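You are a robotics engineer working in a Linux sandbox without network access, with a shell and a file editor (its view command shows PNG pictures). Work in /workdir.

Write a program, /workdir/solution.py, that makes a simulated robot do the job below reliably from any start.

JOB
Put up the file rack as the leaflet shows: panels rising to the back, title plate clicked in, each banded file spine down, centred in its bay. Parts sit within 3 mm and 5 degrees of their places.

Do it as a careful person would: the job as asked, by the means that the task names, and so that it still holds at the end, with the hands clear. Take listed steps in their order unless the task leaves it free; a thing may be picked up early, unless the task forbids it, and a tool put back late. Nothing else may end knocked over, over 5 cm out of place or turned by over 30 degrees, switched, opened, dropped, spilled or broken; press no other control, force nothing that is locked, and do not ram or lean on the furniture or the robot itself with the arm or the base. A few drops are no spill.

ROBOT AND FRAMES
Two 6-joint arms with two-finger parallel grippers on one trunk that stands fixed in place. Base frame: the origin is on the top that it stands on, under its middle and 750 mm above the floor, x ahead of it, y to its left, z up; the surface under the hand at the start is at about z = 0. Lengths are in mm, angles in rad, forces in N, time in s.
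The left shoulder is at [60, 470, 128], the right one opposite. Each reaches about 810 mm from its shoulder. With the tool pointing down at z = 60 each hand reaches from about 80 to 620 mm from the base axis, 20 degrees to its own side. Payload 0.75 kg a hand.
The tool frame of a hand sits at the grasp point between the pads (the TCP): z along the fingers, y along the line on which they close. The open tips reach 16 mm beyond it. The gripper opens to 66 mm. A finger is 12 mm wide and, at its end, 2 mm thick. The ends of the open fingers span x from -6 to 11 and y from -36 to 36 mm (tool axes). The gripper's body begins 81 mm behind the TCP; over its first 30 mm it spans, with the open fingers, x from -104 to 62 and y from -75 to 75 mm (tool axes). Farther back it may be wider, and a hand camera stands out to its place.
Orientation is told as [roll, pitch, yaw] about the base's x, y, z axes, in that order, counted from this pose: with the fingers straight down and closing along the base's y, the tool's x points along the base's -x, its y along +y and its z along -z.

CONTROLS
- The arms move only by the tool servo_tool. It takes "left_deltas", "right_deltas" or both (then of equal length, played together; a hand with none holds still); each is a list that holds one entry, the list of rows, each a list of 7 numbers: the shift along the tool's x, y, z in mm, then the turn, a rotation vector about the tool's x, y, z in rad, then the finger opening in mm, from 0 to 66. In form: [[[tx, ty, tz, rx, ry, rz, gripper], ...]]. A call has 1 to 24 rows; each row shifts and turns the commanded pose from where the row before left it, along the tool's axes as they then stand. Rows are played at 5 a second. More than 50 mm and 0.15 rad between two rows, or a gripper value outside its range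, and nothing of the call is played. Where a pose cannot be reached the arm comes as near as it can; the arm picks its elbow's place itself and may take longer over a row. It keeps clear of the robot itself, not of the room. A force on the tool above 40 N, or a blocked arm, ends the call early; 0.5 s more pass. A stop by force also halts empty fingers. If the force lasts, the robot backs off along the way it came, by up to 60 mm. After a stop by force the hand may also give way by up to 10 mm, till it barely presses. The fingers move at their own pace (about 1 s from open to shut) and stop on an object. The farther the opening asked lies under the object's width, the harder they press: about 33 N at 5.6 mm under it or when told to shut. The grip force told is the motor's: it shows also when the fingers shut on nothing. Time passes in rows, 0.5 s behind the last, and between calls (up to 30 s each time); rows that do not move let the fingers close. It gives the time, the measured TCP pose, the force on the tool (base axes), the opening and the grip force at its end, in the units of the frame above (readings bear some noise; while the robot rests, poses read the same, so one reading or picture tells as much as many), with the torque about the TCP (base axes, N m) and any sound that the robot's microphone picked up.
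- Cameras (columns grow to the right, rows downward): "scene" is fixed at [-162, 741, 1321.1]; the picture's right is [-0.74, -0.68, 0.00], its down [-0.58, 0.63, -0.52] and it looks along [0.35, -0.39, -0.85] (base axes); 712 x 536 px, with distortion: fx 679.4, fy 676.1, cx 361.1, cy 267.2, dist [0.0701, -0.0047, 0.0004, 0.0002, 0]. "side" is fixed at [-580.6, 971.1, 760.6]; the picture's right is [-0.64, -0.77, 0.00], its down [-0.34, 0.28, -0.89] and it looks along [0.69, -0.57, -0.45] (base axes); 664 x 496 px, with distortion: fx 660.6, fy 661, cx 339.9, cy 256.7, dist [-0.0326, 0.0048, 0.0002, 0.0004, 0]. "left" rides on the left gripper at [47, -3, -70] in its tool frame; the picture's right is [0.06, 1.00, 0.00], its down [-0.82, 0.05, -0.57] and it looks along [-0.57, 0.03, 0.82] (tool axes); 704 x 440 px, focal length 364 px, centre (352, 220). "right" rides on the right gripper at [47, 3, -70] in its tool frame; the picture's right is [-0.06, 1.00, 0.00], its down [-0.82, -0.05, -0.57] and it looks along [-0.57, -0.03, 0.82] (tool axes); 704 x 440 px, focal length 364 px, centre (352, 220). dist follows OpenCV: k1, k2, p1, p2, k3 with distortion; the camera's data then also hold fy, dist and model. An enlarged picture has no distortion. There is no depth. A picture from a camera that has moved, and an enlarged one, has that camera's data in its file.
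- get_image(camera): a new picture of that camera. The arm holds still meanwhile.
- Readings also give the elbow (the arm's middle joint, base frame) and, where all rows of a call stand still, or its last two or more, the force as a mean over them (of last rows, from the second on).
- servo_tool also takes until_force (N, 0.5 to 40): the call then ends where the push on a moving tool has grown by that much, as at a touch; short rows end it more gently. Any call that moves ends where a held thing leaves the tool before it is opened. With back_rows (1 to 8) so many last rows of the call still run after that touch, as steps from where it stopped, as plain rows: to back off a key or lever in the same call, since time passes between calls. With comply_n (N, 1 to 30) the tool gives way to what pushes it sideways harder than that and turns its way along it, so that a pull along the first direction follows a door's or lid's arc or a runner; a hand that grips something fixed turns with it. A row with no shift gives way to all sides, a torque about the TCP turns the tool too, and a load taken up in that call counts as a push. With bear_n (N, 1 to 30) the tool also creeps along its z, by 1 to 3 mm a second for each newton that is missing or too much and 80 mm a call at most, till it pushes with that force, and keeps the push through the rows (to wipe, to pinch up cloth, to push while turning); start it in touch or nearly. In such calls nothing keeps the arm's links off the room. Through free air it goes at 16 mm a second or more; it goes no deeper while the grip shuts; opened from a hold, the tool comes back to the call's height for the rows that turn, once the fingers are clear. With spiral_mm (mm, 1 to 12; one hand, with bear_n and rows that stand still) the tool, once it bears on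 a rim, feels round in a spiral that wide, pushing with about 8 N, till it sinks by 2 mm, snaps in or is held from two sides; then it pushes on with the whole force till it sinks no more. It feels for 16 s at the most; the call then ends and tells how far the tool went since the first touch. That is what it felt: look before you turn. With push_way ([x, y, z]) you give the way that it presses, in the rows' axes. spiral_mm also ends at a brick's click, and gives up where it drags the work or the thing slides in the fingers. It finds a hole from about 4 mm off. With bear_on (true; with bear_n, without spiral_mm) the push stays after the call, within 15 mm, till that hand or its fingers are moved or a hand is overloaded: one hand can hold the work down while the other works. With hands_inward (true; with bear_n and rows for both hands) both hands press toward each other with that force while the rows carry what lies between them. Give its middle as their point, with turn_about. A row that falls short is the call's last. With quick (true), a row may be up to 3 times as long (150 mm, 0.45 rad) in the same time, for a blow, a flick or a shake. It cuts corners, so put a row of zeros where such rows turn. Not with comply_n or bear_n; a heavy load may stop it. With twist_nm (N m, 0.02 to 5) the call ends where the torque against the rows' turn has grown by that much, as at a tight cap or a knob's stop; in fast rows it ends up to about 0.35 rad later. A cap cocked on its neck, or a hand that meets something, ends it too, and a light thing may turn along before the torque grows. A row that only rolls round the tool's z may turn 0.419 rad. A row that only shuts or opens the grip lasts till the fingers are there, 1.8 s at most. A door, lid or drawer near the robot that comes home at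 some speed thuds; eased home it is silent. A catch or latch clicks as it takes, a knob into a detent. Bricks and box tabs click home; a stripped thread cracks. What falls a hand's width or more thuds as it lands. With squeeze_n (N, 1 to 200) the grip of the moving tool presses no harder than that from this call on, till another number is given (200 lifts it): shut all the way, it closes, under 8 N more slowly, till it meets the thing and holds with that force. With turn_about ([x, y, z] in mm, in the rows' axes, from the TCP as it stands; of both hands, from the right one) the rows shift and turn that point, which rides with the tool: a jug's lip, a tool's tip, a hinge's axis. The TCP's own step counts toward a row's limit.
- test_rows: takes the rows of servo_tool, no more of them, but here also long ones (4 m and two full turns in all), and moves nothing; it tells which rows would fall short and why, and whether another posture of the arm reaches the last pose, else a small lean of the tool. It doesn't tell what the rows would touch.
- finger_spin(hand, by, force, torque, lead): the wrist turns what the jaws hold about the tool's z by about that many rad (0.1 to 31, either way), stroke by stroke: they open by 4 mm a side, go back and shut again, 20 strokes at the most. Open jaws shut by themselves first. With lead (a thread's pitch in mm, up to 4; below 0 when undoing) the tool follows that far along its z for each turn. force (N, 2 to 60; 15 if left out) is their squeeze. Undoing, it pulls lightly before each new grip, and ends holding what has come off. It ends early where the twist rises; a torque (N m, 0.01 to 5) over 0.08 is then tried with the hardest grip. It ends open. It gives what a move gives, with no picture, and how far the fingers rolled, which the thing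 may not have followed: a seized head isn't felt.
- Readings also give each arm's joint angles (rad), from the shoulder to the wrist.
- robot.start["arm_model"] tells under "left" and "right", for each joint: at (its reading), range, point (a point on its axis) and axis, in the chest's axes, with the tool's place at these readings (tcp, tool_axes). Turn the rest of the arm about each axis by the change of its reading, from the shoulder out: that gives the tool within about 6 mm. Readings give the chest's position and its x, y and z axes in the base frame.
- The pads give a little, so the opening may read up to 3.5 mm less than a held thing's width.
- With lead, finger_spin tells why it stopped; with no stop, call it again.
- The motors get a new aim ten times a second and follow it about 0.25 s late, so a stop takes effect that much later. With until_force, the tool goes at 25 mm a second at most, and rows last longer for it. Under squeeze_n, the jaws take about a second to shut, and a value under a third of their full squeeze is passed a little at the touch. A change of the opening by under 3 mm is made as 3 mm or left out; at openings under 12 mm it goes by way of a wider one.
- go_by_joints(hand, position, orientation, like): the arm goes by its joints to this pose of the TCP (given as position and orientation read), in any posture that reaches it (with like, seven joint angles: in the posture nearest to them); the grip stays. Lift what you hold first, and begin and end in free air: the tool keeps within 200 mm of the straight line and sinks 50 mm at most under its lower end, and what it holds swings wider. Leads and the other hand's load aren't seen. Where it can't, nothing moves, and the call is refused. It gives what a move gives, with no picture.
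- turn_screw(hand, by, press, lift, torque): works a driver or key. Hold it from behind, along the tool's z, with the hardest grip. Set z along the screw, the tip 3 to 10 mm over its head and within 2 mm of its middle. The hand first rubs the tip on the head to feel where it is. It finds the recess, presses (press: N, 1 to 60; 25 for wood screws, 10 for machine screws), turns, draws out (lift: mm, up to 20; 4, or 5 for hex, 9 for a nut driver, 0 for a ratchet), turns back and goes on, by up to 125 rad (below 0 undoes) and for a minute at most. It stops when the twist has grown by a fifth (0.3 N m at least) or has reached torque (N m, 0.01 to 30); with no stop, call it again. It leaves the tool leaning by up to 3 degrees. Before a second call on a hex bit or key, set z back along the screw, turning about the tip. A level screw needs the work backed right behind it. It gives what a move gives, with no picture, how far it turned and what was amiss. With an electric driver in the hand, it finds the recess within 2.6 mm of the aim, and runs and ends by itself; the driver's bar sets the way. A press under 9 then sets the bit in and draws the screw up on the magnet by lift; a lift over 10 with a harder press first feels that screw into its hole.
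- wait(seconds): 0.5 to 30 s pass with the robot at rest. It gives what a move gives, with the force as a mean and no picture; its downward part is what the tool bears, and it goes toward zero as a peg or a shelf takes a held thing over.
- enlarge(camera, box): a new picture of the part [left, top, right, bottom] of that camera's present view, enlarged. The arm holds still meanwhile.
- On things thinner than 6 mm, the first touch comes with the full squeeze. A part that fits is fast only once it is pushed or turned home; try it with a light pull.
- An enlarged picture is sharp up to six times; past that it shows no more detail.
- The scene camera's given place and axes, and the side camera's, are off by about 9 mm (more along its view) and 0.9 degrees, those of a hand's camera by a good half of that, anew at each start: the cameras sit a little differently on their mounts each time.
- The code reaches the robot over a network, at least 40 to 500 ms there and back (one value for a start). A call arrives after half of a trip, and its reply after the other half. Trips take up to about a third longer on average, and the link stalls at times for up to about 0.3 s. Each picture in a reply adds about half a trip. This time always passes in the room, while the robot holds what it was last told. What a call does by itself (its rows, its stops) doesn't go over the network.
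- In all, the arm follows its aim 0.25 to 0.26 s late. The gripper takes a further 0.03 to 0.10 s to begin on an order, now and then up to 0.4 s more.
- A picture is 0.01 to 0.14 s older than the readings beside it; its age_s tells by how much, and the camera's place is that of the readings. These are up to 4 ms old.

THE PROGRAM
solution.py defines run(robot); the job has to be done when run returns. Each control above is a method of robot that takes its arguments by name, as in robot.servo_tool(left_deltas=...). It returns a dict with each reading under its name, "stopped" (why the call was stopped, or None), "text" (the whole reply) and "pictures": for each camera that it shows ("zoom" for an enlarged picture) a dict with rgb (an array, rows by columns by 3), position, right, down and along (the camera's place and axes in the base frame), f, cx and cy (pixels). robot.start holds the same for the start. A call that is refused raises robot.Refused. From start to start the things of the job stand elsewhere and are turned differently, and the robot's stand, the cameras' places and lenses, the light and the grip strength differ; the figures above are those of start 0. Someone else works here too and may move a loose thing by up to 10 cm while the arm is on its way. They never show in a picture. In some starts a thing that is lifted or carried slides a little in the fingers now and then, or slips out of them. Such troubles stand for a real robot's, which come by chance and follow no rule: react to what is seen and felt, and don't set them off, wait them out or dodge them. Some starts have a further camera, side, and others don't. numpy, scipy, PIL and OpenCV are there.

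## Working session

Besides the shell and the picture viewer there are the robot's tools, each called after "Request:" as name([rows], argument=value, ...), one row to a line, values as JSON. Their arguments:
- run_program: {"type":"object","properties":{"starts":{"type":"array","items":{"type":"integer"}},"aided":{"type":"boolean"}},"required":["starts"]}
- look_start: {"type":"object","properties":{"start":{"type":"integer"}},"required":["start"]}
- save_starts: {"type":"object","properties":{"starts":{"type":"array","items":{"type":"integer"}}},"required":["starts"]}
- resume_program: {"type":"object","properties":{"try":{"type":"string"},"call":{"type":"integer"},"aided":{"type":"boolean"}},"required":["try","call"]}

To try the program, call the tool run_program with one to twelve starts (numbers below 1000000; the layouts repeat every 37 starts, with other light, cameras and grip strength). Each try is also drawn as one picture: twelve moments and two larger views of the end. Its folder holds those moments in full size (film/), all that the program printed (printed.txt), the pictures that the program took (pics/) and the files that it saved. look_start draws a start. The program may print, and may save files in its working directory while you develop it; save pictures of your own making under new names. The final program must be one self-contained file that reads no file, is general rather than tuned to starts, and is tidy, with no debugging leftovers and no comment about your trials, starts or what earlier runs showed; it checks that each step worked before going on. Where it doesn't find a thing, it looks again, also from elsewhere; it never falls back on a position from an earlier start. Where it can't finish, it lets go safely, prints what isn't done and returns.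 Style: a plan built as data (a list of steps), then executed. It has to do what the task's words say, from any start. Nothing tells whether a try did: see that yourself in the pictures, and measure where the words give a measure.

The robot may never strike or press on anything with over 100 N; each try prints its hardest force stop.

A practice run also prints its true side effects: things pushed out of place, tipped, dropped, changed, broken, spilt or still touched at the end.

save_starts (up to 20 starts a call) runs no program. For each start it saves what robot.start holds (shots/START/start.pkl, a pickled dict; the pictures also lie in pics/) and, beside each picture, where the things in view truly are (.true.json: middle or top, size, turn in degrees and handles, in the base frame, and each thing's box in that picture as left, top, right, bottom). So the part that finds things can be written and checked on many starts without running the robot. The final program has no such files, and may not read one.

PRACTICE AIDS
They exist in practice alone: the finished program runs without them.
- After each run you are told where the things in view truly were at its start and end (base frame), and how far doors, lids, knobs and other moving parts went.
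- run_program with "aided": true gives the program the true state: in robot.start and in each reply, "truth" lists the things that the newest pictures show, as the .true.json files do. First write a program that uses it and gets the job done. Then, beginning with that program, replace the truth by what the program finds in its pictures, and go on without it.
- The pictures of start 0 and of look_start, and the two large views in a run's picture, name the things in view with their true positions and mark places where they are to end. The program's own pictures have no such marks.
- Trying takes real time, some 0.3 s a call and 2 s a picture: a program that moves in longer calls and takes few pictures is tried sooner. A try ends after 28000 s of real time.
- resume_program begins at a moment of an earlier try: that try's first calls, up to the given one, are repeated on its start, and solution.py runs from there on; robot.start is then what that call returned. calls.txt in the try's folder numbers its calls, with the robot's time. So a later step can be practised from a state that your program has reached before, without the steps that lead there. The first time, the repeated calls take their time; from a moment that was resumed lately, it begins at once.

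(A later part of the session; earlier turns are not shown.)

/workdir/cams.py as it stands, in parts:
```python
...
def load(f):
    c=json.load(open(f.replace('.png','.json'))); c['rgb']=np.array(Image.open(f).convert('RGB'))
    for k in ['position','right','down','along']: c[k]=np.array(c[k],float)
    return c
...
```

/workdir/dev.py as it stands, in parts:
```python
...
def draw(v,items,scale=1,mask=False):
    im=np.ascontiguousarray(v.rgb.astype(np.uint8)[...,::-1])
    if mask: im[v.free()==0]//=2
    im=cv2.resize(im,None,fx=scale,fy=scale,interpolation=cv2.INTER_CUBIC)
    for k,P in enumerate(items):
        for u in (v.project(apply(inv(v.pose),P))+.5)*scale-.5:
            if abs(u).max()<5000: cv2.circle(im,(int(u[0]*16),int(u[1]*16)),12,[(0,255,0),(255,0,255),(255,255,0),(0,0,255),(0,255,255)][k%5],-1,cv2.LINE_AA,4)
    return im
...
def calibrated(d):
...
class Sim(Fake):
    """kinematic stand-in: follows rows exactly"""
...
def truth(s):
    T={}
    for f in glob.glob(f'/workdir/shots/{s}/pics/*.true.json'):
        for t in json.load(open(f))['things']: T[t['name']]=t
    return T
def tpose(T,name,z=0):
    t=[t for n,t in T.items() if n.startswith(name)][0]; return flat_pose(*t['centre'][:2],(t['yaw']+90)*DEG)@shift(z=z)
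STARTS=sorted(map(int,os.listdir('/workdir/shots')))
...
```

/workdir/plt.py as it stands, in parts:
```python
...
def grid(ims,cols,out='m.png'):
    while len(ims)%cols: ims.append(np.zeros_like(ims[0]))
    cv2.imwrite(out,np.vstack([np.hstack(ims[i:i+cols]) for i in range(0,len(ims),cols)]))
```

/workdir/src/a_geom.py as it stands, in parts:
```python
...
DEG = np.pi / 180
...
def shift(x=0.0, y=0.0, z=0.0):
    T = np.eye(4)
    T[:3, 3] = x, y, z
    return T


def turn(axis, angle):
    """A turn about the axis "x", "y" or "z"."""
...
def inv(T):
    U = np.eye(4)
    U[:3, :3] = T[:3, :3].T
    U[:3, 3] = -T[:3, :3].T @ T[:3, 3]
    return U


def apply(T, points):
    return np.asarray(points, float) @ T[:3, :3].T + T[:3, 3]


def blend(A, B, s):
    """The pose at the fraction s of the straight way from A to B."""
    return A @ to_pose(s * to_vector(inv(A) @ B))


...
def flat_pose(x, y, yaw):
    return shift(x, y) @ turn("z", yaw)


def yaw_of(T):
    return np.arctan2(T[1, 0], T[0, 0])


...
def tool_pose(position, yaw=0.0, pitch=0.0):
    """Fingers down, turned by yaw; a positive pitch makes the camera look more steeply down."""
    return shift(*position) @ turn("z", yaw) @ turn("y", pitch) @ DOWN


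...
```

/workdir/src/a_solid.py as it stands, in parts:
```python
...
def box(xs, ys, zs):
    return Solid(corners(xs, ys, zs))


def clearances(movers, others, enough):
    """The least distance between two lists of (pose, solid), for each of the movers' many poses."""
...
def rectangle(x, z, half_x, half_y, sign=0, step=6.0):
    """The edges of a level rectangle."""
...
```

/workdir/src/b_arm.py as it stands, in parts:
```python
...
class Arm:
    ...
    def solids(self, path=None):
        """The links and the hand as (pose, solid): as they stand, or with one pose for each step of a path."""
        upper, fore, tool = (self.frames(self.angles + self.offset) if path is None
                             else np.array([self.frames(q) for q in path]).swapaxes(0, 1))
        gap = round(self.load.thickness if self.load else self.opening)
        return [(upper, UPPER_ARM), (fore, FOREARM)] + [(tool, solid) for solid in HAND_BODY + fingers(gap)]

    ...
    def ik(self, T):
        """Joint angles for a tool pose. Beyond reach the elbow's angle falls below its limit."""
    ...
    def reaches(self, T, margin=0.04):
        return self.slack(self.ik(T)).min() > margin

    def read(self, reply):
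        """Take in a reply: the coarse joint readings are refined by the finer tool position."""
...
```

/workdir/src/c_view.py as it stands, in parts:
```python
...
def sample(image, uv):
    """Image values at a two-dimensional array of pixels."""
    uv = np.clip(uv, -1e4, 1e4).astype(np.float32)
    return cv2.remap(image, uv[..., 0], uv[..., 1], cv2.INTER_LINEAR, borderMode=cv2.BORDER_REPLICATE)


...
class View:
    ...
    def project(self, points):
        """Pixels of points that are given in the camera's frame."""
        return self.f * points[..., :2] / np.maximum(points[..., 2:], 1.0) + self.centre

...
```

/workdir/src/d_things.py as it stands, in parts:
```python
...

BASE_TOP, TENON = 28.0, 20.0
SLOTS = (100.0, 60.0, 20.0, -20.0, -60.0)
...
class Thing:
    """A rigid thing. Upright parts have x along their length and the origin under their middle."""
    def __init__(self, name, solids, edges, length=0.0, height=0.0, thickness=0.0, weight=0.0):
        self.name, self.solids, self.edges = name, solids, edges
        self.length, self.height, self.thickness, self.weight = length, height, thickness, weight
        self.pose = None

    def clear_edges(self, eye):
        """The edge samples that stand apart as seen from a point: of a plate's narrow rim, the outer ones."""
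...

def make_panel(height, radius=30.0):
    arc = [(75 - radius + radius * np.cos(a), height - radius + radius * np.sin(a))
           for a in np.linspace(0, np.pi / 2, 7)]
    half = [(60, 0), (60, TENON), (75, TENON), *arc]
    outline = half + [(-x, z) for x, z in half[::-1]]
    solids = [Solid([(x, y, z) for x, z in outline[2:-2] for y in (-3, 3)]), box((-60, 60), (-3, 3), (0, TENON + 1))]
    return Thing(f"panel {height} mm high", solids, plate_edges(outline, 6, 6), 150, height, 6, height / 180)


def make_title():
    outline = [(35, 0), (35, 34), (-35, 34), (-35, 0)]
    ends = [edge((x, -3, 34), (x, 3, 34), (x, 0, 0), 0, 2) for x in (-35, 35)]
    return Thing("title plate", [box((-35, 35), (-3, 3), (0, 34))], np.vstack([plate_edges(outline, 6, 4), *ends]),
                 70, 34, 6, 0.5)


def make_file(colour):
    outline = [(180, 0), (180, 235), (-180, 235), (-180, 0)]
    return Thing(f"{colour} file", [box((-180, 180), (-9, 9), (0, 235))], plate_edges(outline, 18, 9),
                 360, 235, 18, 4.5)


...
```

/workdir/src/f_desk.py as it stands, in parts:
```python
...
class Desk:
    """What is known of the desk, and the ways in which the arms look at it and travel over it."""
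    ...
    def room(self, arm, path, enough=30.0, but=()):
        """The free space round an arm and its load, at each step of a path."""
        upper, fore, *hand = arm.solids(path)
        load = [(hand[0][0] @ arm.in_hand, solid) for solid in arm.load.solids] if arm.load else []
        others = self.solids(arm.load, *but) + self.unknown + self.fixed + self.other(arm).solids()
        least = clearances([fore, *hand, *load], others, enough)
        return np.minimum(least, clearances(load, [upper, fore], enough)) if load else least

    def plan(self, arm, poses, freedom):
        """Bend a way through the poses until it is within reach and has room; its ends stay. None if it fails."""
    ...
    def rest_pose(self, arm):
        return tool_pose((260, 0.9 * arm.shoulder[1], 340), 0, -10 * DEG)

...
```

View /workdir/start0/pics/000_scene.png

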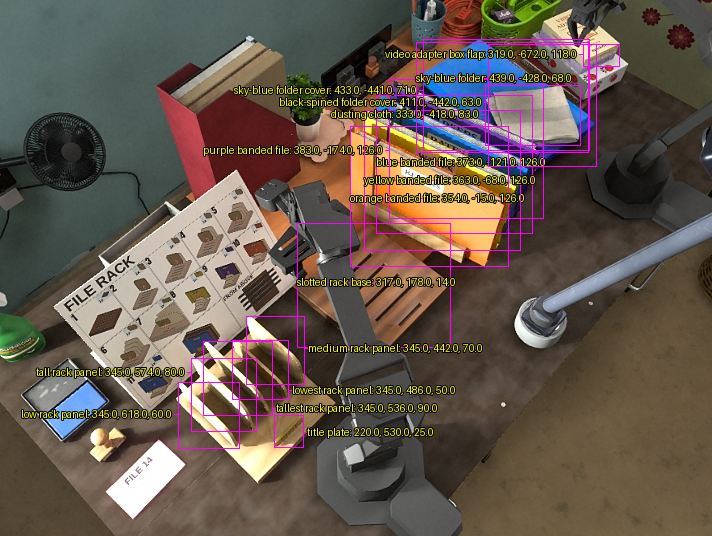

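```bash
cd /workdir && cat e6.py | head -40; ls runs; ls shots/0 shots/0/pics; cat shots/0/pics/*scene.true.json | head -c 3500; cat plt.py mont.py
```

```text
def run(robot):
    rb=Rec(robot); D=Desk(rb); L=D.left; L.go(tool_pose((300,400,400),0,-.3)); q=L.ik(L.aim); s=np.array([1,1,-1,1,1,1.]); LOG=[]
    q=q+s*.04; L.send([L.fk(q)]*2)
    for k in range(70):
        n=(1,1,6,1)[k//20]; d=0 if k>=60 else .008
        L.send([L.fk(q+s*d*(i+1)/n) for i in range(n)]); q=q+s*d; LOG.append((q,L.angles.copy(),{a:b for a,b in L.reply.items() if a.startswith('left')}))
    pickle.dump(LOG,open('id.pkl','wb'))
002_start1
004_start0
005_start2
006_start18
007_start2
008_start11
008_start14
008_start18
009_start2
009_start4
010_start2
011_start1
011_start18
011_start20
011_start23
011_start26
011_start32
012_start14
012_start33
013_start14
013_start20
014_start14
014_start20
015_start20
015_start32
016_start2
shots/0:
pics
start.pkl

shots/0/pics:
000_left.json
000_left.png
000_left.true.json
000_right.json
000_right.png
000_right.true.json
000_scene.json
000_scene.png
000_scene.true.json
000_side.json
000_side.png
000_side.true.json
{"time_s": 0.0, "things": [{"name": "slotted rack base", "centre": [317.0, 178.0, 14.0], "size": [240.0, 240.0, 28.0], "yaw": -89.0, "tilt": 0, "foot_top_z": [0.0, 28.0], "box": [297, 223, 450, 347]}, {"name": "lowest rack panel", "centre": [345.0, 486.0, 50.0], "size": [6.0, 150.0, 90.0], "yaw": -90.0, "tilt": 0, "foot_top_z": [5.0, 95.0], "box": [232, 340, 288, 399]}, {"name": "low rack panel", "centre": [345.0, 618.0, 60.0], "size": [6.0, 150.0, 110.0], "yaw": -90.0, "tilt": 0, "foot_top_z": [5.0, 115.0], "box": [178, 382, 239, 448]}, {"name": "medium rack panel", "centre": [345.0, 442.0, 70.0], "size": [6.0, 150.0, 130.0], "yaw": -90.0, "tilt":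 0, "foot_top_z": [5.0, 135.0], "box": [246, 316, 304, 384]}, {"name": "tall rack panel", "centre": [345.0, 574.0, 80.0], "size": [6.0, 150.0, 150.0], "yaw": -90.0, "tilt": 0, "foot_top_z": [5.0, 155.0], "box": [191, 358, 256, 431]}, {"name": "tallest rack panel", "centre": [345.0, 536.0, 90.0], "size": [6.0, 150.0, 170.0], "yaw": -90.0, "tilt": 4, "foot_top_z": [5.0, 175.0], "box": [203, 341, 272, 415]}, {"name": "blue banded file", "centre": [373.0, -121.0, 126.0], "size": [18.0, 360.0, 235.0], "yaw": -80.0, "tilt": 0, "foot_top_z": [8.0, 243.0], "box": [376, 95, 532, 233]}, {"name": "orange banded file", "centre": [354.0, -15.0, 126.0], "size": [18.0, 360.0, 235.0], "yaw": -80.0, "tilt": 0, "foot_top_z": [8.0, 243.0], "box": [350, 126, 508, 266]}, {"name": "purple banded file", "centre": [383.0, -174.0, 126.0], "size": [18.0, 360.0, 235.0], "yaw": -80.0, "tilt": 0, "foot_top_z": [8.0, 243.0], "box": [389, 79, 543, 218]}, {"name": "yellow banded file", "centre": [363.0, -68.0, 126.0], "size": [18.0, 360.0, 235.0], "yaw": -80.0, "tilt": 0, "foot_top_z": [8.0, 243.0], "box": [364, 110, 520, 250]}, {"name": "title plate", "centre": [220.0, 530.0, 25.0], "size": [70.0, 6.0, 34.0], "yaw": -90.0, "tilt": 0, "foot_top_z": [8.0, 42.0], "box": [274, 415, 303, 447]}, {"name": "dusting cloth", "centre": [333.0, -418.0, 83.0], "corners": [[461.0, -401.0, 75.0], [323.0, -295.0, 93.0], [215.0, -435.0, 73.0], [338.0, -544.0, 86.0]], "top_z": 102.0, "own_corners": [[461.0, -401.0, 75.0], [450.0, -387.0, 80.0], [452.0, -384.0, 86.0], [452.0, -410.0, 91.0]], "lies_open": 0.27, "box": [485, 85, 580, 145]}, {"name": "black-spined folder cover", "centre": [411.0, -442.0, 63.0], "handles": [[307.0, -533.0, 63.0]], "moves": "turns", "axis": [-0.99, 0.14, 0.0], "pivot": [430.0, -333.0, 64.0],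 "now": -0.0, "shut_open": [0.0, 182.0], "box": [488, 44, 596, 166]}, {"name": "sky-blue folder cover", "centre": [433.0, -441.0, 71.0], "handles": [[331.0, -536.0, 71.0]], "moves": "turns", "axis": [-0.99, 0.13, 0.0], "pivot": [452.0, -335.0, 72.0], "now": -0.0, "shut_open": [0.0, 182.0], "box": [423, 39, 589, 150]}, {"name": "video adapter box flap", "centre": [319.0, -672.0, 118.0], "handles": [[317.0, -672.0, 112.0]], "moves": "turns", "axis": [0.28, 0.96, 0.0], "pivot": [317.0, -672.0, 130.0], "now": 0.0, "shut_open": [0.0, 165.0], "box": [583, 44, 619, 66]}, {"name": "sky-blue folder", "centre": [439.0, -428.0, 68.0], "size": [232.0, 372.0, 8.0], "yaw": -98.0, "tilt": 0, "foot_top_z": [64.0, 72.0], "box": [416, 42, 588, 152]}]}import numpy as np, cv2
COL=[(200,0,0),(0,0,220),(0,150,0),(0,150,200),(150,0,150),(0,0,0)]
def panel(series,title='',W=300,H=220,line=False):
    im=np.full((H,W,3),255,np.uint8)
    X=np.concatenate([s[0] for s in series]);Y=np.concatenate([s[1] for s in series])
    x0,x1,y0,y1=X.min(),X.max()+1e-9,Y.min(),Y.max()+1e-9
    P=lambda x,y:(int(10+(x-x0)/(x1-x0)*(W-20)),int(H-10-(y-y0)/(y1-y0)*(H-35)))
    cv2.line(im,P(x0,0),P(x1,0),(200,)*3);cv2.line(im,P(0,y0),P(0,y1),(200,)*3)
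    for k,(x,y) in enumerate(series):
        for i in range(len(x)):
            cv2.circle(im,P(x[i],y[i]),2,COL[k%6],-1)
            if line and i: cv2.line(im,P(x[i-1],y[i-1]),P(x[i],y[i]),COL[k%6])
    cv2.putText(im,'%s x%.3g..%.3g y%.3g..%.3g'%(title,x0,x1,y0,y1),(3,14),0,.4,(0,0,0));cv2.rectangle(im,(0,0),(W-1,H-1),(0,0,0))
    return im
def grid(ims,cols,out='m.png'):
    while len(ims)%cols: ims.append(np.zeros_like(ims[0]))
    cv2.imwrite(out,np.vstack([np.hstack(ims[i:i+cols]) for i in range(0,len(ims),cols)]))
import sys
from PIL import Image, ImageDraw
def mont(files,out,cols=3,w=660,labels=None):
    ims=[Image.open(f).convert('RGB') for f in files]
    ims=[i.resize((w,int(i.height*w/i.width)),Image.LANCZOS) for i in ims]
    h=max(i.height for i in ims); rows=(len(ims)+cols-1)//cols
    M=Image.new('RGB',(w*cols,h*rows))
    for k,i in enumerate(ims):
        ImageDraw.Draw(i).text((3,3),labels[k] if labels else files[k][-32:],fill=(255,255,0))
        M.paste(i,((k%cols)*w,(k//cols)*h))
    M.save(out)
if __name__=='__main__':
    mont(sys.argv[4:],sys.argv[1],int(sys.argv[2]),int(sys.argv[3]))
```

```bash
cd /workdir && cat > t.py <<'E'
from dev import *
for s in STARTS:
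    T=truth(s); b=T['slotted rack base']; y=T['yellow banded file']; t=T['title plate']
    print(s,b['centre'][:2],b['yaw']+90,'Y',t['centre'][1],'yel',y['centre'][:2],y['yaw']+90,'side' if os.path.exists(f'shots/{s}/pics/000_side.png') else '',sep=' ',end=' | ')
E
python t.py; python - <<'E'
import pickle
st=pickle.load(open('/workdir/shots/0/start.pkl','rb'))
print(st.keys())
E
```

```text
0 [317.0, 178.0] 1.0 Y 530.0 yel [363.0, -68.0] 10.0 side | 1 [320.0, 110.0] 0.0 Y 430.0 yel [361.0, -147.0] -11.0 side | 2 [320.0, 210.0] 0.0 Y 530.0 yel [378.0, -53.0] 4.0 side | 3 [317.0, 197.0] -1.0 Y 530.0 yel [362.0, -121.0] -1.0 side | 4 [320.0, 181.0] 1.0 Y 530.0 yel [381.0, -77.0] -1.0 side | 5 [320.0, 210.0] -1.0 Y 530.0 yel [341.0, -122.0] -5.0 side | 8 [314.0, 201.0] 1.0 Y 530.0 yel [350.0, -118.0] 8.0 side | 10 [321.0, 205.0] 0.0 Y 530.0 yel [366.0, -112.0] 9.0 side | 11 [320.0, 10.0] 0.0 Y 330.0 yel [399.0, -260.0] 19.0 side | 12 [313.0, 112.0] -3.0 Y 480.0 yel [356.0, -137.0] -12.0 side | 13 [320.0, 210.0] 0.0 Y 530.0 yel [413.0, -95.0] 9.0 side | 14 [320.0, 10.0] 0.0 Y 330.0 yel [384.0, -275.0] -11.0 side | 15 [312.0, 138.0] -1.0 Y 480.0 yel [369.0, -151.0] -3.0 side | 16 [312.0, 161.0] 3.0 Y 530.0 yel [360.0, -114.0] 10.0 side | 17 [320.0, 10.0] 0.0 Y 330.0 yel [417.0, -277.0] 9.0 side | 18 [320.0, 10.0] 0.0 Y 330.0 yel [338.0, -245.0] 0.0 side | 19 [320.0, 160.0] 0.0 Y 480.0 yel [394.0, -138.0] -14.0 side | 20 [320.0, 210.0] 0.0 Y 530.0 yel [370.0, -45.0] 5.0 side | 21 [319.0, 204.0] 0.0 Y 530.0 yel [358.0, -55.0] 8.0 side | 22 [320.0, 10.0] 0.0 Y 330.0 yel [420.0, -244.0] 7.0 side | 23 [318.0, 160.0] 0.0 Y 480.0 yel [408.0, -136.0] -21.0 side | 24 [313.0, 85.0] -1.0 Y 430.0 yel [376.0, -209.0] -12.0 side | 25 [314.0, 202.0] 2.0 Y 530.0 yel [381.0, -119.0] 0.0 side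 | 26 [320.0, 10.0] 0.0 Y 330.0 yel [368.0, -291.0] -22.0 side | 27 [314.0, 105.0] -1.0 Y 430.0 yel [373.0, -146.0] -11.0 side | 28 [318.0, 200.0] 2.0 Y 530.0 yel [386.0, -51.0] 8.0 side | 29 [314.0, 215.0] 2.0 Y 530.0 yel [344.0, -86.0] 3.0 side | 30 [320.0, 210.0] 0.0 Y 530.0 yel [369.0, -58.0] 17.0 side | 31 [320.0, 210.0] 0.0 Y 530.0 yel [381.0, -71.0] 10.0 side | 32 [319.0, 223.0] 1.0 Y 530.0 yel [401.0, -100.0] 6.0 side | 33 [320.0, 110.0] 0.0 Y 430.0 yel [394.0, -200.0] -4.0 side | 34 [318.0, 202.0] -3.0 Y 530.0 yel [380.0, -118.0] 1.0 side | 35 [315.0, 209.0] -3.0 Y 530.0 yel [345.0, -111.0] 4.0 side | 36 [311.0, 16.0] -1.0 Y 330.0 yel [418.0, -265.0] 8.0 side | 43 [320.0, 10.0] 0.0 Y 330.0 yel [407.0, -250.0] -11.0 side | 44 [320.0, 10.0] 0.0 Y 330.0 yel [361.0, -248.0] -16.0 side | 46 [320.0, 10.0] 0.0 Y 330.0 yel [420.0, -274.0] -15.0 side | dict_keys(['stopped', 'text', 'time', 'left_position', 'left_orientation', 'left_force', 'left_ft_torque', 'left_finger_gap', 'left_gripper_force', 'left_joint angles', 'left_elbow', 'right_position', 'right_orientation', 'right_force', 'right_ft_torque', 'right_finger_gap', 'right_gripper_force', 'right_joint angles', 'right_elbow', 'chest position', 'chest axes', 'pictures', 'arm_model'])
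```

```bash
cd /workdir && cat e3.py | head -40; cat t4.py | head -60; ls runs/011_start20 runs/011_start20/pics | head -50
```

```text
def vantage(a,eye,t,yaw):
    sg=1 if a.side=='left' else -1
    for s in np.arange(0,1.01,.05):
        for dy in (0,20,-20):
            T=a.gaze(np.add(eye,s*np.subtract((170,sg*330,400),eye)),t,(yaw+dy)*DEG)
            if a.reaches(T,.08): return T
def run(robot):
    rb=Rec(robot); B=rb.T('slotted'); y=B[1,3]; V=[]
    L,R=Arm(rb,'left'),Arm(rb,'right')
    def shot(a,tag):
        V.append((tag,a.side,a.gap,rb.get_image(camera=a.side)['pictures'][a.side]))
    def see(a,tag,eye,t,yaw):
        T=vantage(a,eye,t,yaw); a.go(T,straight=False); shot(a,tag); E.append(a.miss(T))
    E=[]
    try:
        for a in (L,R):
            p=a.pose[:3,3]
            if p[2]<300: a.go(a.pose@shift(z=p[2]-310))
        R.go(tool_pose((260,-400,360),0,-10*DEG),straight=False)
        for yy in (580,480,380,280): see(L,'panels',(190,yy,390),(320,yy,100),0)
        for yy in (200,60): see(L,'find',(210,yy+40,390),(320,yy,28),0)
        for d,yaw in (((-130,-30,380),35),((-60,90,390),70),((-190,60,380),-50),((-10,170,380),-90)): see(L,'base',np.add((320,y,0),d),(320,y,28),yaw)
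        L.go(tool_pose((260,400,330),0,0),straight=False)
        for yy in (-380,-280,-180,-80): see(R,'files',(110,yy,440),(330,yy+10,220),0)
        for d,yaw in (((-190,-120,380),-10),((-130,-150,390),40),((-20,-170,390),100),((-220,-60,380),60),((-60,-130,390),20)): see(R,'base',np.add((320,y,0),d),(320,y,28),yaw)
    except Trouble as t: print(t)
    print(np.round(E,1)); print(L.sag*1e3,L.drag*1e3,R.sag*1e3,R.drag*1e3)
    pickle.dump((robot.start,V,rb.truth),open('views.pkl','wb'))
from dev import *
out=pickle.load(open('pnp.pkl','rb')); base=make_base()
for d,Z in out.items():
    A,V,tr=dataset(d); c=tr['slotted rack base']['centre']; M0={}
    for side,a in A.items():
        vs=[v for v in V if v.arm is a]
        t=time.time(); s=fit_mount(vs); M0[side]=a.mount; s2=fit_mount(vs[:1]); m2=a.mount; s3=fit_mount(vs[-4:]); m3=a.mount; a.mount=M0[side]
        print('  ',side,round(s,2),fv(to_vector(inv(a.told_mount)@a.mount)),round(s2,2),fv(to_vector(inv(m2)@a.mount)),round(s3,2),fv(to_vector(inv(m3)@a.mount)),round(time.time()-t,1))
    Z=[z for z in Z if z[1]>.7]
    sp=np.r_[np.tile(np.r_[np.array([1.5,1.,1.,3,2,3])*DEG,.7,.7,.7,[.15*DEG]*3],2),100,100,1]
    def setx(x):
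        for k,a in enumerate(A.values()): a.offset=x[12*k:12*k+6]; a.mount=M0[a.side]@to_pose(x[12*k+6:12*k+12])
        return flat_pose(c[0]+x[24],c[1]+x[25],x[26])
    def res(x):
        B=setx(x*sp); o=[x]
        for i,sh,P,e in Z:
            p=e[::max(1,len(e)//20),:3]; o.append((V[i].project(apply(inv(V[i].pose)@B,p))-V[i].project(apply(P,p))).ravel()/.6)
        return np.concatenate(o)
    r=least_squares(res,np.zeros(27),loss='soft_l1'); x0=r.x*sp
    def poses(x):
        B=setx(x); return [inv(V[z[0]].pose)@B for z in Z]
    src2=None
    x,sh=fit([(V[z[0]],z[3]) for z in Z],shades,poses,sp,(4,3,2,1.5,1.5),x0); B=setx(x)
    print(d,'base err',x0[24:26],x[24:26],round(x[26]/DEG-tr['slotted rack base']['yaw']-90,2),sh)
    for k,a in enumerate(A.values()): print('   ',a.offset/DEG,fv(x[12*k+6:12*k+12]))
runs/011_start20:
cal.pkl
calls.txt
film
film.png
pics
printed.txt
solution.py
views.pkl

runs/011_start20/pics:
000_left.json
000_left.png
000_right.json
000_right.png
000_scene.json
000_scene.png
000_side.json
000_side.png
005_left.json
005_left.png
007_left.json
007_left.png
010_left.json
010_left.png
012_left.json
012_left.png
015_left.json
015_left.png
017_left.json
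017_left.png
020_left.json
020_left.png
022_left.json
022_left.png
026_left.json
026_left.png
029_left.json
029_left.png
033_right.json
033_right.png
035_right.json
035_right.png
038_right.json
038_right.png
040_right.json
040_right.png
043_right.json
043_right.png
045_right.json
```

```bash
cd /workdir && cat > t.py <<'E'
from dev import *
ims=[]
for d in ('011_start20','011_start26'):
    A,V,tr,base=calibrated(d)
    for tag in('panels','files'):
        for v in [v for v in V if v.tag==tag]:
            ims.append(cv2.resize(draw(v,[]),(480,300),interpolation=cv2.INTER_AREA))
grid(ims,4)
E
python t.py
```

```text
(no output)
```

View /workdir/m.png

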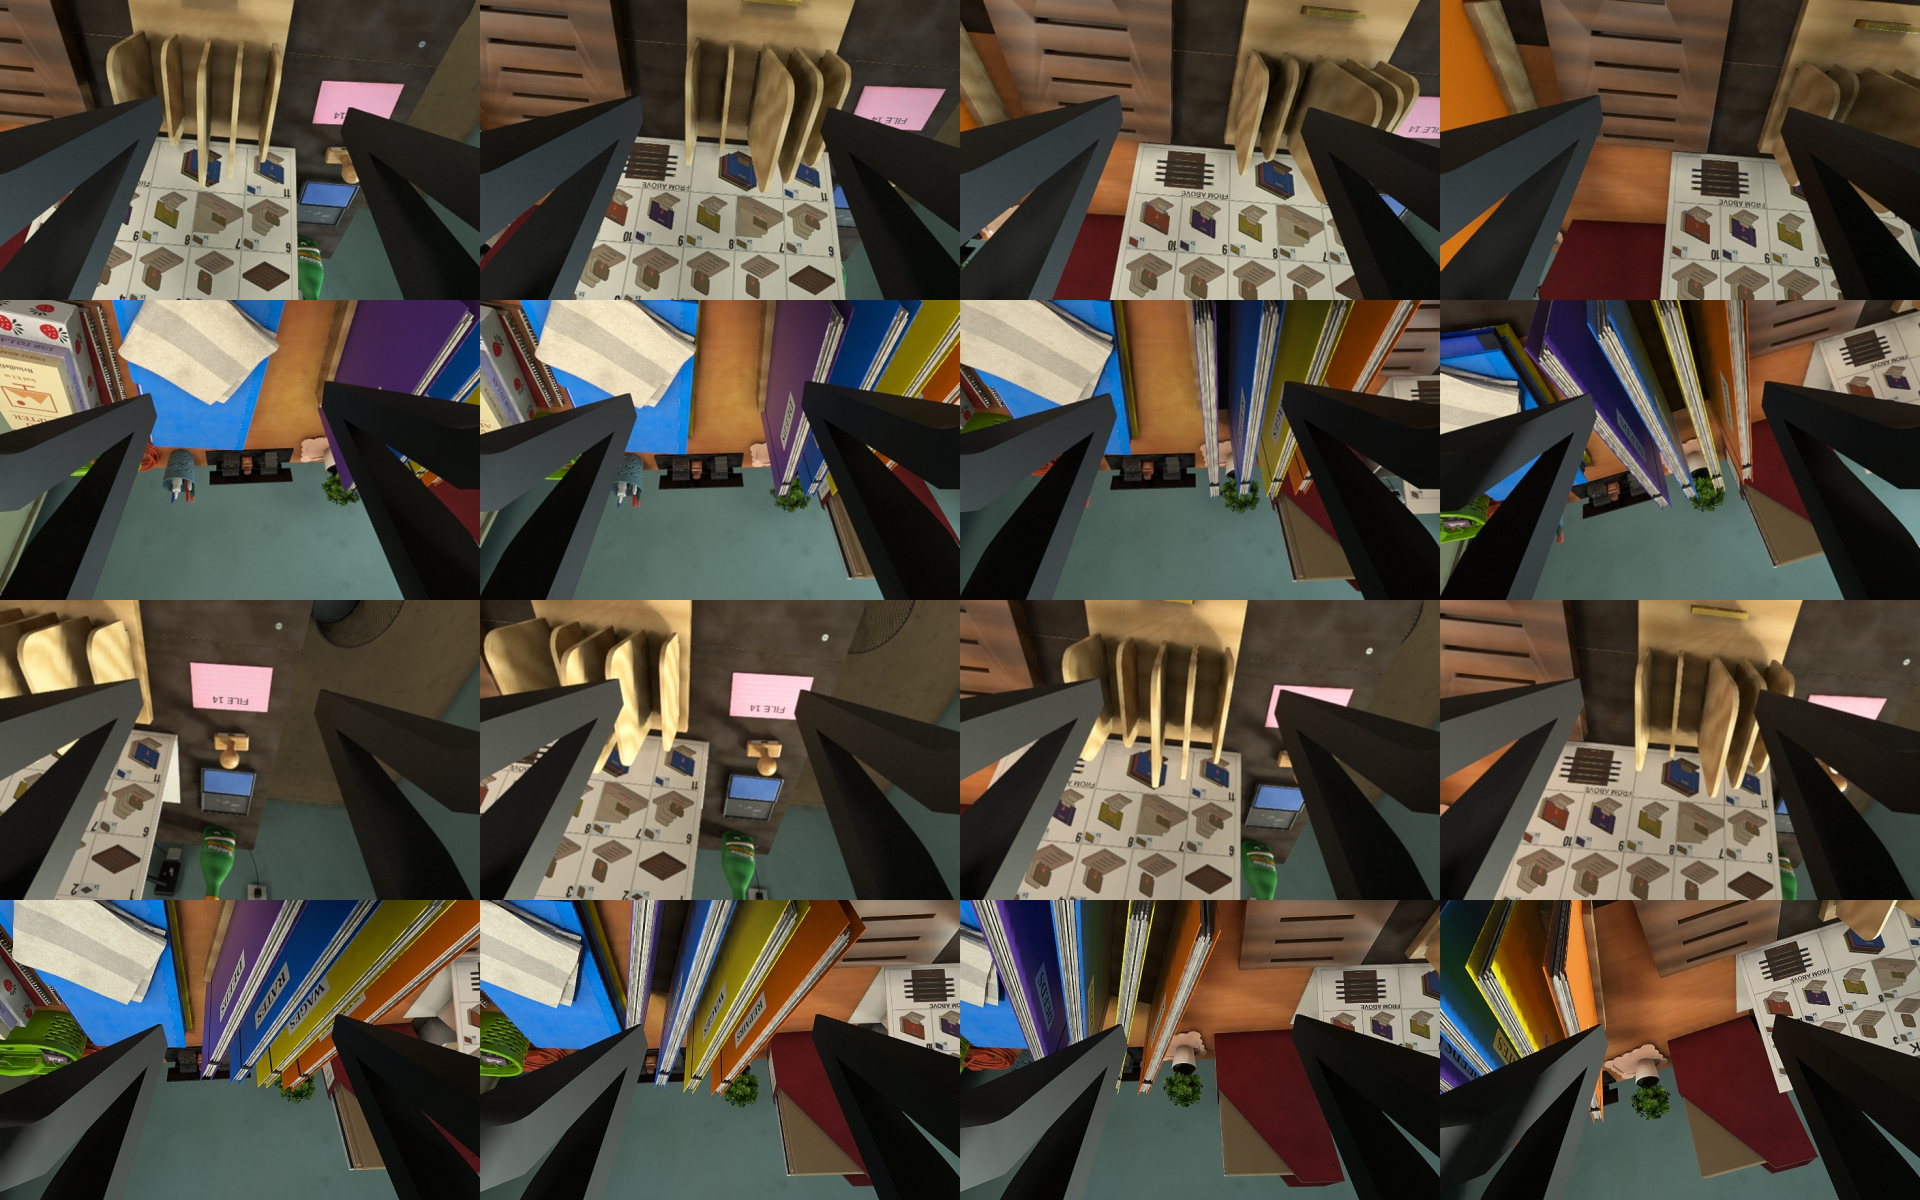

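```bash
cd /workdir && python - <<'E'
import re
p='src/d_things.py'; s=open(p).read()
s=s.replace("BASE_TOP, TENON = 28.0, 20.0","BASE_TOP, SLOT_DEPTH, TENON = 28.0, 20.0, 22.3")
s=s.replace("radius=30.0","radius=25.0")
s=s.replace("""        self.pose = None

    def clear""","""        self.support = self.local = None

    @property
    def pose(self):
        return self.support.pose @ self.local if self.support else self.local

    @pose.setter
    def pose(self, T):
        self.local = inv(self.support.pose) @ T if self.support else T

    def rest_on(self, support):
        \"\"\"From now on the thing moves with this support.\"\"\"
        pose = self.pose
        self.support = support
        self.pose = pose

    def clear""")
open(p,'w').write(s)
E
cat > t.py <<'E'
from dev import *
import sys
def setup(s):
    rb=Sim(s); D=Desk(rb); T=truth(s); D.base.pose=tpose(T,'slotted'); D.unknown=[]
    for h,x in zip((170,150,130,110,90),SLOTS):
        p=make_panel(h); p.pose=D.base.pose@shift(x,0,8)@turn('z',-90*DEG); D.things.append(p)
    F={}
    for c in ('yellow','purple','orange','blue'):
        f=make_file(c); f.pose=tpose(T,c,8); D.things.append(f); F[c]=f
    mid=blend(F['yellow'].pose,F['blue'].pose,.5)@shift(z=-8)
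    st=Thing('stand',[box((-130,130),(-110,110),(0,8))]+[box((-130,130),(y-4,y+4),(0,52)) for y in (-108,-54,0,54,108)],np.zeros((0,10))); st.pose=mid; D.things.append(st)
    D.unknown=[(mid,box((-200,400),(-600,-125),(0,140))),(np.eye(4),box((450,900),(mid[1,3]+200,900),(0,380)))]
    return rb,D,F
def put(rb,a,T):
    a.angles=a.ik(T); b=rb.arms[a.side]; b.angles=a.angles.copy(); a.aim=T.copy(); b.aim=T.copy()
    if a.load: a.load.pose=T@a.in_hand
if __name__=='__main__':
  for s in STARTS[int(sys.argv[1])::2]:
    rb,D,F=setup(s); R,L=D.right,D.left; put(rb,L,D.rest_pose(L)); out=[]; t=time.time()
    for k,(c,f) in enumerate(F.items()):
        lean=35*DEG; g=tool_pose((0,0,227),0,-lean); R.load,R.in_hand=None,None; R.opening=50
        ok=R.reaches(shift(z=30)@f.pose@g) and R.reaches(f.pose@g)
        R.load,R.in_hand=f,inv(g); P=f.pose.copy(); put(rb,R,P@shift(-40,0,60)@g); ok2=R.reaches(R.pose)
        y0=apply(P,(-200,0,0))[1]; yaw=yaw_of(P); goal=flat_pose(115,60,90*DEG)@shift(z=30)
        low=[P@shift(-170,0,65),flat_pose(70,y0-30,30*DEG)@shift(z=70),flat_pose(95,(y0+60)/2,65*DEG)@shift(z=70)]
        high=[P@shift(-70,0,170),P@shift(-100,0,275),flat_pose(200,y0,(yaw+90*DEG)/2)@shift(z=280),flat_pose(115,(y0+60)/2,90*DEG)@shift(z=200)]
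        r=''
        for nm,w in (('l',low),('h',high)):
            path=D.plan(R,[R.pose,*[T@g for T in w],goal@g],np.array([50,50,50,10*DEG,2*DEG,15*DEG]))
            r+=nm+('-' if path is None else '%d'%D.room(R,path[9:]).min())
        out.append(('' if ok else '!')+('' if ok2 else '?')+r); R.load=None
        f.pose=D.base.pose@shift(80-40*k,0,28)@turn('z',90*DEG)
        out[-1]+=' %d'%clearances([(f.pose[None],f.solids[0])],D.solids(f,D.base,*D.things[1:6],*list(F.values())[:k]),60)[0]
    print(s,out,round(time.time()-t),flush=True)
E
(python t.py 0 > o0.txt &  python t.py 1 > o1.txt; wait); cat o0.txt o1.txt
```

```text
Still running in the background as job /tmp/bash_jobs.1000/4ac299b471f6 (pid 3679).
```

```bash
cd /workdir && cat o0.txt o1.txt; ps aux | grep t.py | head -3
```

```text
0 ['l-h26 -4', 'l20h25 -8', 'l11h10 -3', 'l24h22 -3'] 30
2 ['l-h27 -3', 'l-h27 -1', 'l25h- 1', 'l27h25 4'] 26
4 ['l20h23 -3', 'l20h25 -1', 'l24h23 -7', 'l27h22 -2'] 36
8 ['l-h27 42', 'l-h25 47', 'l25h27 50', 'l29h28 56'] 28
11 ['l-h- -3', 'l-h21 9', 'l23h- 21', 'l25h25 28'] 31
13 ['l23h26 35', 'l22h26 42', 'l25h27 46', 'l27h28 52'] 30
15 ['l-h25 22', 'l21h27 21', 'l25h23 20', 'l29h23 18'] 29
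17 ['l25h- 21', 'l-h22 24', 'l26h18 32', 'l26h23 35'] 37
19 ['l18h24 26', 'l-h26 16', 'l22h- 9', 'l25h22 3'] 39
21 ['l-h24 -3', 'l-h27 -6', 'l24h25 -2', 'l24h24 3'] 27
23 ['l-h25 15', 'l-h25 1', 'l21h27 -8', 'l27h23 20'] 38
25 ['l-h26 56', 'l20h25 55', 'l25h26 54', 'l27h27 53'] 29
27 ['l-h25 0', 'l-h27 -7', 'l20h20 -5', 'l25h20 0'] 30
29 ['l20h24 35', 'l-h27 35', 'l25h25 36', 'l24h27 37'] 37
31 ['l21h23 9', 'l-h27 15', 'l27h25 23', 'l24h25 27'] 34
33 ['l-h23 42', 'l20h24 39', 'l29h25 37', 'l28h27 36'] 27
35 ['l-h25 43', 'l-h25 46', 'l25h26 52', 'l27h29 55'] 24
43 ['l19h26 -1', 'l-h26 -5', 'l22h20 -7', 'l29h22 5'] 36
46 ['l20h27 7', 'l21h26 -1', 'l23h25 -5', 'l25h22 20'] 41
1 ['l-h26 -3', 'l21h26 -3', 'l19h25 -8', 'l25h22 -3'] 32
3 ['l-h24 52', 'l21h27 52', 'l25h27 52', 'l27h24 52'] 33
5 ['l21h25 60', 'l-h28 60', 'l26h26 60', 'l24h27 57'] 39
10 ['l-h25 39', 'l-h25 43', 'l25h26 51', 'l29h29 54'] 25
12 ['l-h25 -8', 'l-h24 -3', 'l15h22 -3', 'l24h24 -5'] 33
14 ['l19h27 19', 'l15h22 10', 'l23h23 4', 'l25h24 -1'] 39
16 ['l-h24 4', 'l20h24 9', 'l26h26 14', 'l29h25 19'] 30
18 ['l-h26 -6', 'l-h25 1', 'l26h22 -2', 'l25h19 -7'] 29
20 ['l-h26 -7', 'l21h26 0', 'l23h23 -2', 'l27h26 -3'] 32
22 ['l22h14 -6', 'l-h19 -3', 'l24h19 0', 'l24h26 4'] 33
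24 ['l-h26 22', 'l-h26 18', 'l24h27 10', 'l28h25 4'] 27
26 ['l21h22 29', 'l-h25 20', 'l24h27 6', 'l27h22 -6'] 37
28 ['l21h25 -3', 'l22h27 -7', 'l24h21 -2', 'l24h26 -3'] 27
30 ['l-h24 -8', 'l22h27 0', 'l22h25 10', 'l27h28 20'] 33
32 ['l-h25 54', 'l23h25 56', 'l25h28 60', 'l27h29 60'] 31
34 ['l22h27 47', 'l20h26 50', 'l25h24 52', 'l27h24 55'] 30
36 ['l22h24 16', 'l-h21 20', 'l25h18 28', 'l25h16 32'] 33
44 ['l-h23 -1', 'l18h25 0', 'l24h23 -3', 'l28h26 -8'] 34
agent     3709  0.0  0.0   4320  2668 ?        S    05:26   0:00 grep t.py
```

```bash
cd /workdir && cat > t2.py <<'E'
from dev import *
ims=[]
A,V,tr,base=calibrated('011_start20')
mid=blend(tpose(tr,'yellow'),tpose(tr,'blue'),.5)
E=np.vstack([rectangle(0,0,130,105),rectangle(0,50,130,105)])
vs=[v for v in V if v.tag in('find','base')]
for v in [vs[i] for i in (1,2,4,5,6,9)]:
    ims.append(draw(v,[apply(mid,E[:,:3])],1))
grid(ims,2)
E
python t2.py
```

```text
(no output)
```

View /workdir/m.png

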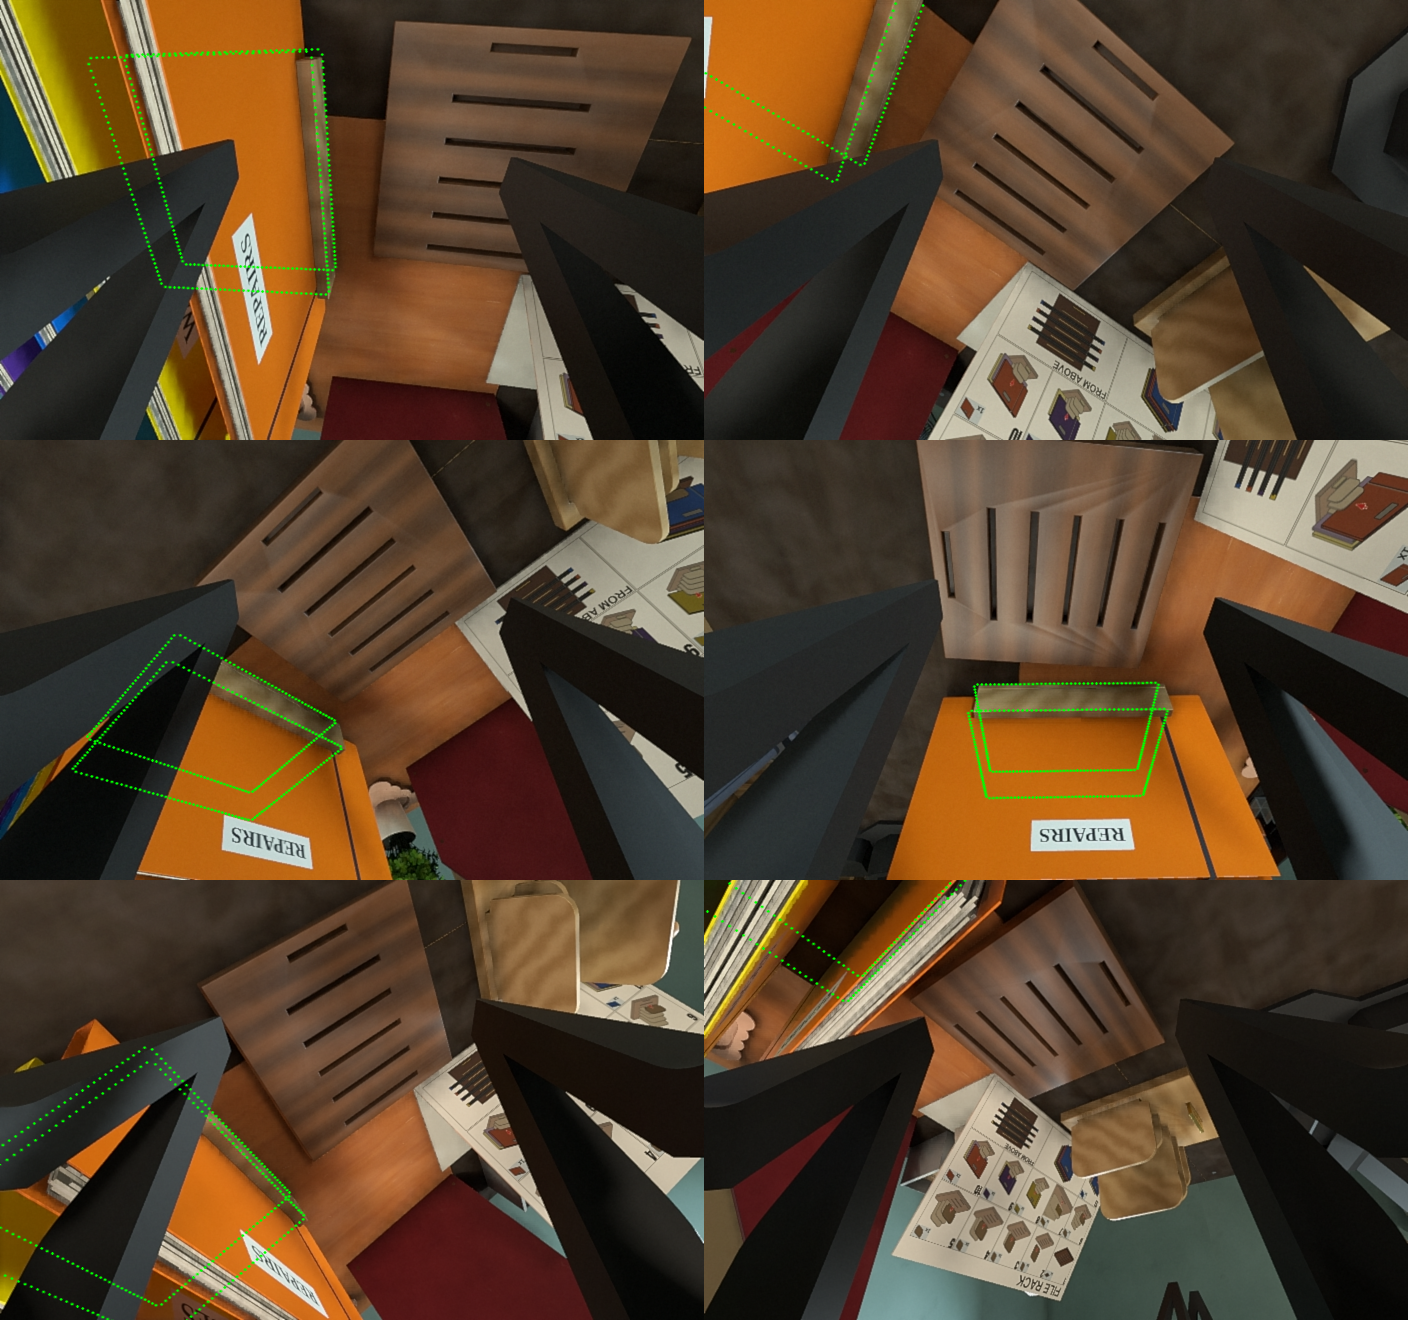

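```bash
cd /workdir && cat > t2.py <<'E'
from dev import *
o=[]
for s in STARTS:
    T=truth(s); B=tpose(T,'slotted'); mid=blend(tpose(T,'yellow'),tpose(T,'blue'),.5)
    P=apply(inv(mid)@B,[(x+d,-180,0) for x in (80,40,0,-40) for d in(-9,9)]); o.append((round(P[abs(P[:,0])<135,1].min(),1),s,round(P[:4,1].min(),1)))
print([tuple(map(float,a)) for a in sorted(o)[:16]])
for d in ('011_start20','011_start1','011_start23'):
    A,V,tr,base=calibrated(d); off=base.pose@inv(tpose(tr,'slotted'))
    mid=off@blend(tpose(tr,'yellow'),tpose(tr,'blue'),.5)
    vs=[v for v in V if v.tag in('find','base') and v.pose[1,3]>mid[1,3]+130]
    ims=[]
    for v in vs[:6]:
        # unproject onto the plane y=103 of the stand
        xs,zs=np.meshgrid(np.arange(-190,190,.5),np.arange(80,-20,-.5)); 
        for yy in (103,):
            P=apply(inv(v.pose)@mid,np.stack([xs,xs*0+yy,zs],-1)); im=sample(v.rgb,v.project(P)).astype(np.uint8)[...,::-1].copy()
            for z in (0,50): cv2.line(im,(0,(80-z)*2),(60,(80-z)*2),(0,255,0)); cv2.line(im,(360,(80-z)*2),(400,(80-z)*2),(0,255,0))
            for x in(-130,130): cv2.line(im,((x+190)*2,0),((x+190)*2,30),(0,255,0))
            ims.append(im)
    if d=='011_start20': grid(ims,2)
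E
python t2.py
```

```text
[(75.7, 12.0, 88.3), (76.3, 27.0, 90.2), (77.2, 44.0, 99.3), (83.0, 43.0, 94.8), (85.4, 1.0, 100.6), (85.5, 0.0, 85.5), (96.4, 28.0, 96.4), (98.4, 20.0, 98.4), (98.5, 21.0, 98.5), (99.5, 30.0, 99.5), (99.6, 23.0, 113.9), (99.7, 46.0, 110.0), (101.5, 22.0, 101.5), (102.0, 18.0, 102.0), (102.3, 4.0, 105.1), (107.7, 2.0, 107.7)]
```

View /workdir/m.png

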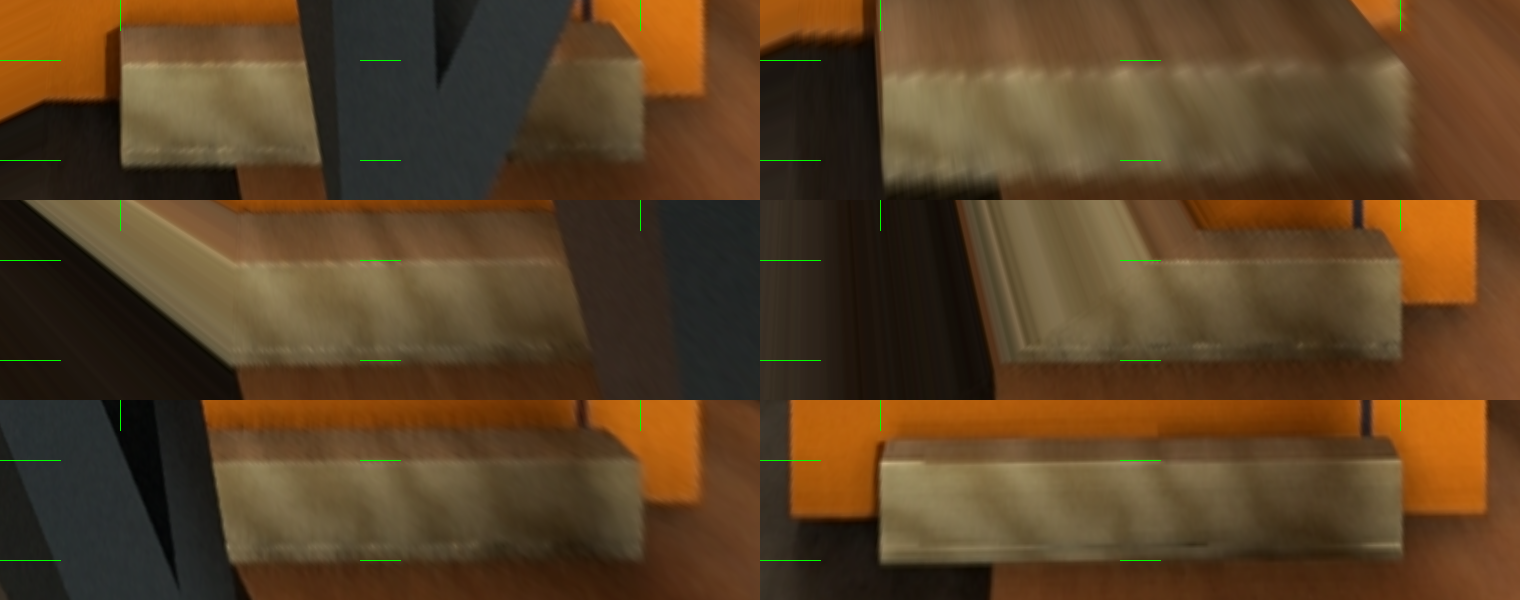

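```bash
cd /workdir && cat > t2.py <<'E'
from dev import *
ims=[]
A,V,tr,base=calibrated('011_start20'); off=base.pose@inv(tpose(tr,'slotted'))
H=off@shift(315,530,0)
vs=[v for v in V if v.arm.side=='left']
def P(z): return apply(H,rectangle(0,z,125,110)[:,:3])
t=make_title(); t.pose=off@shift(220,530,8)@turn('z',90*DEG)
for v in (vs[1],vs[2],vs[7],V[-3]): ims.append(draw(v,[P(0),P(25),apply(t.pose,t.edges[:,:3])],1.3))
grid(ims,2)
E
python t2.py
```

```text
(no output)
```

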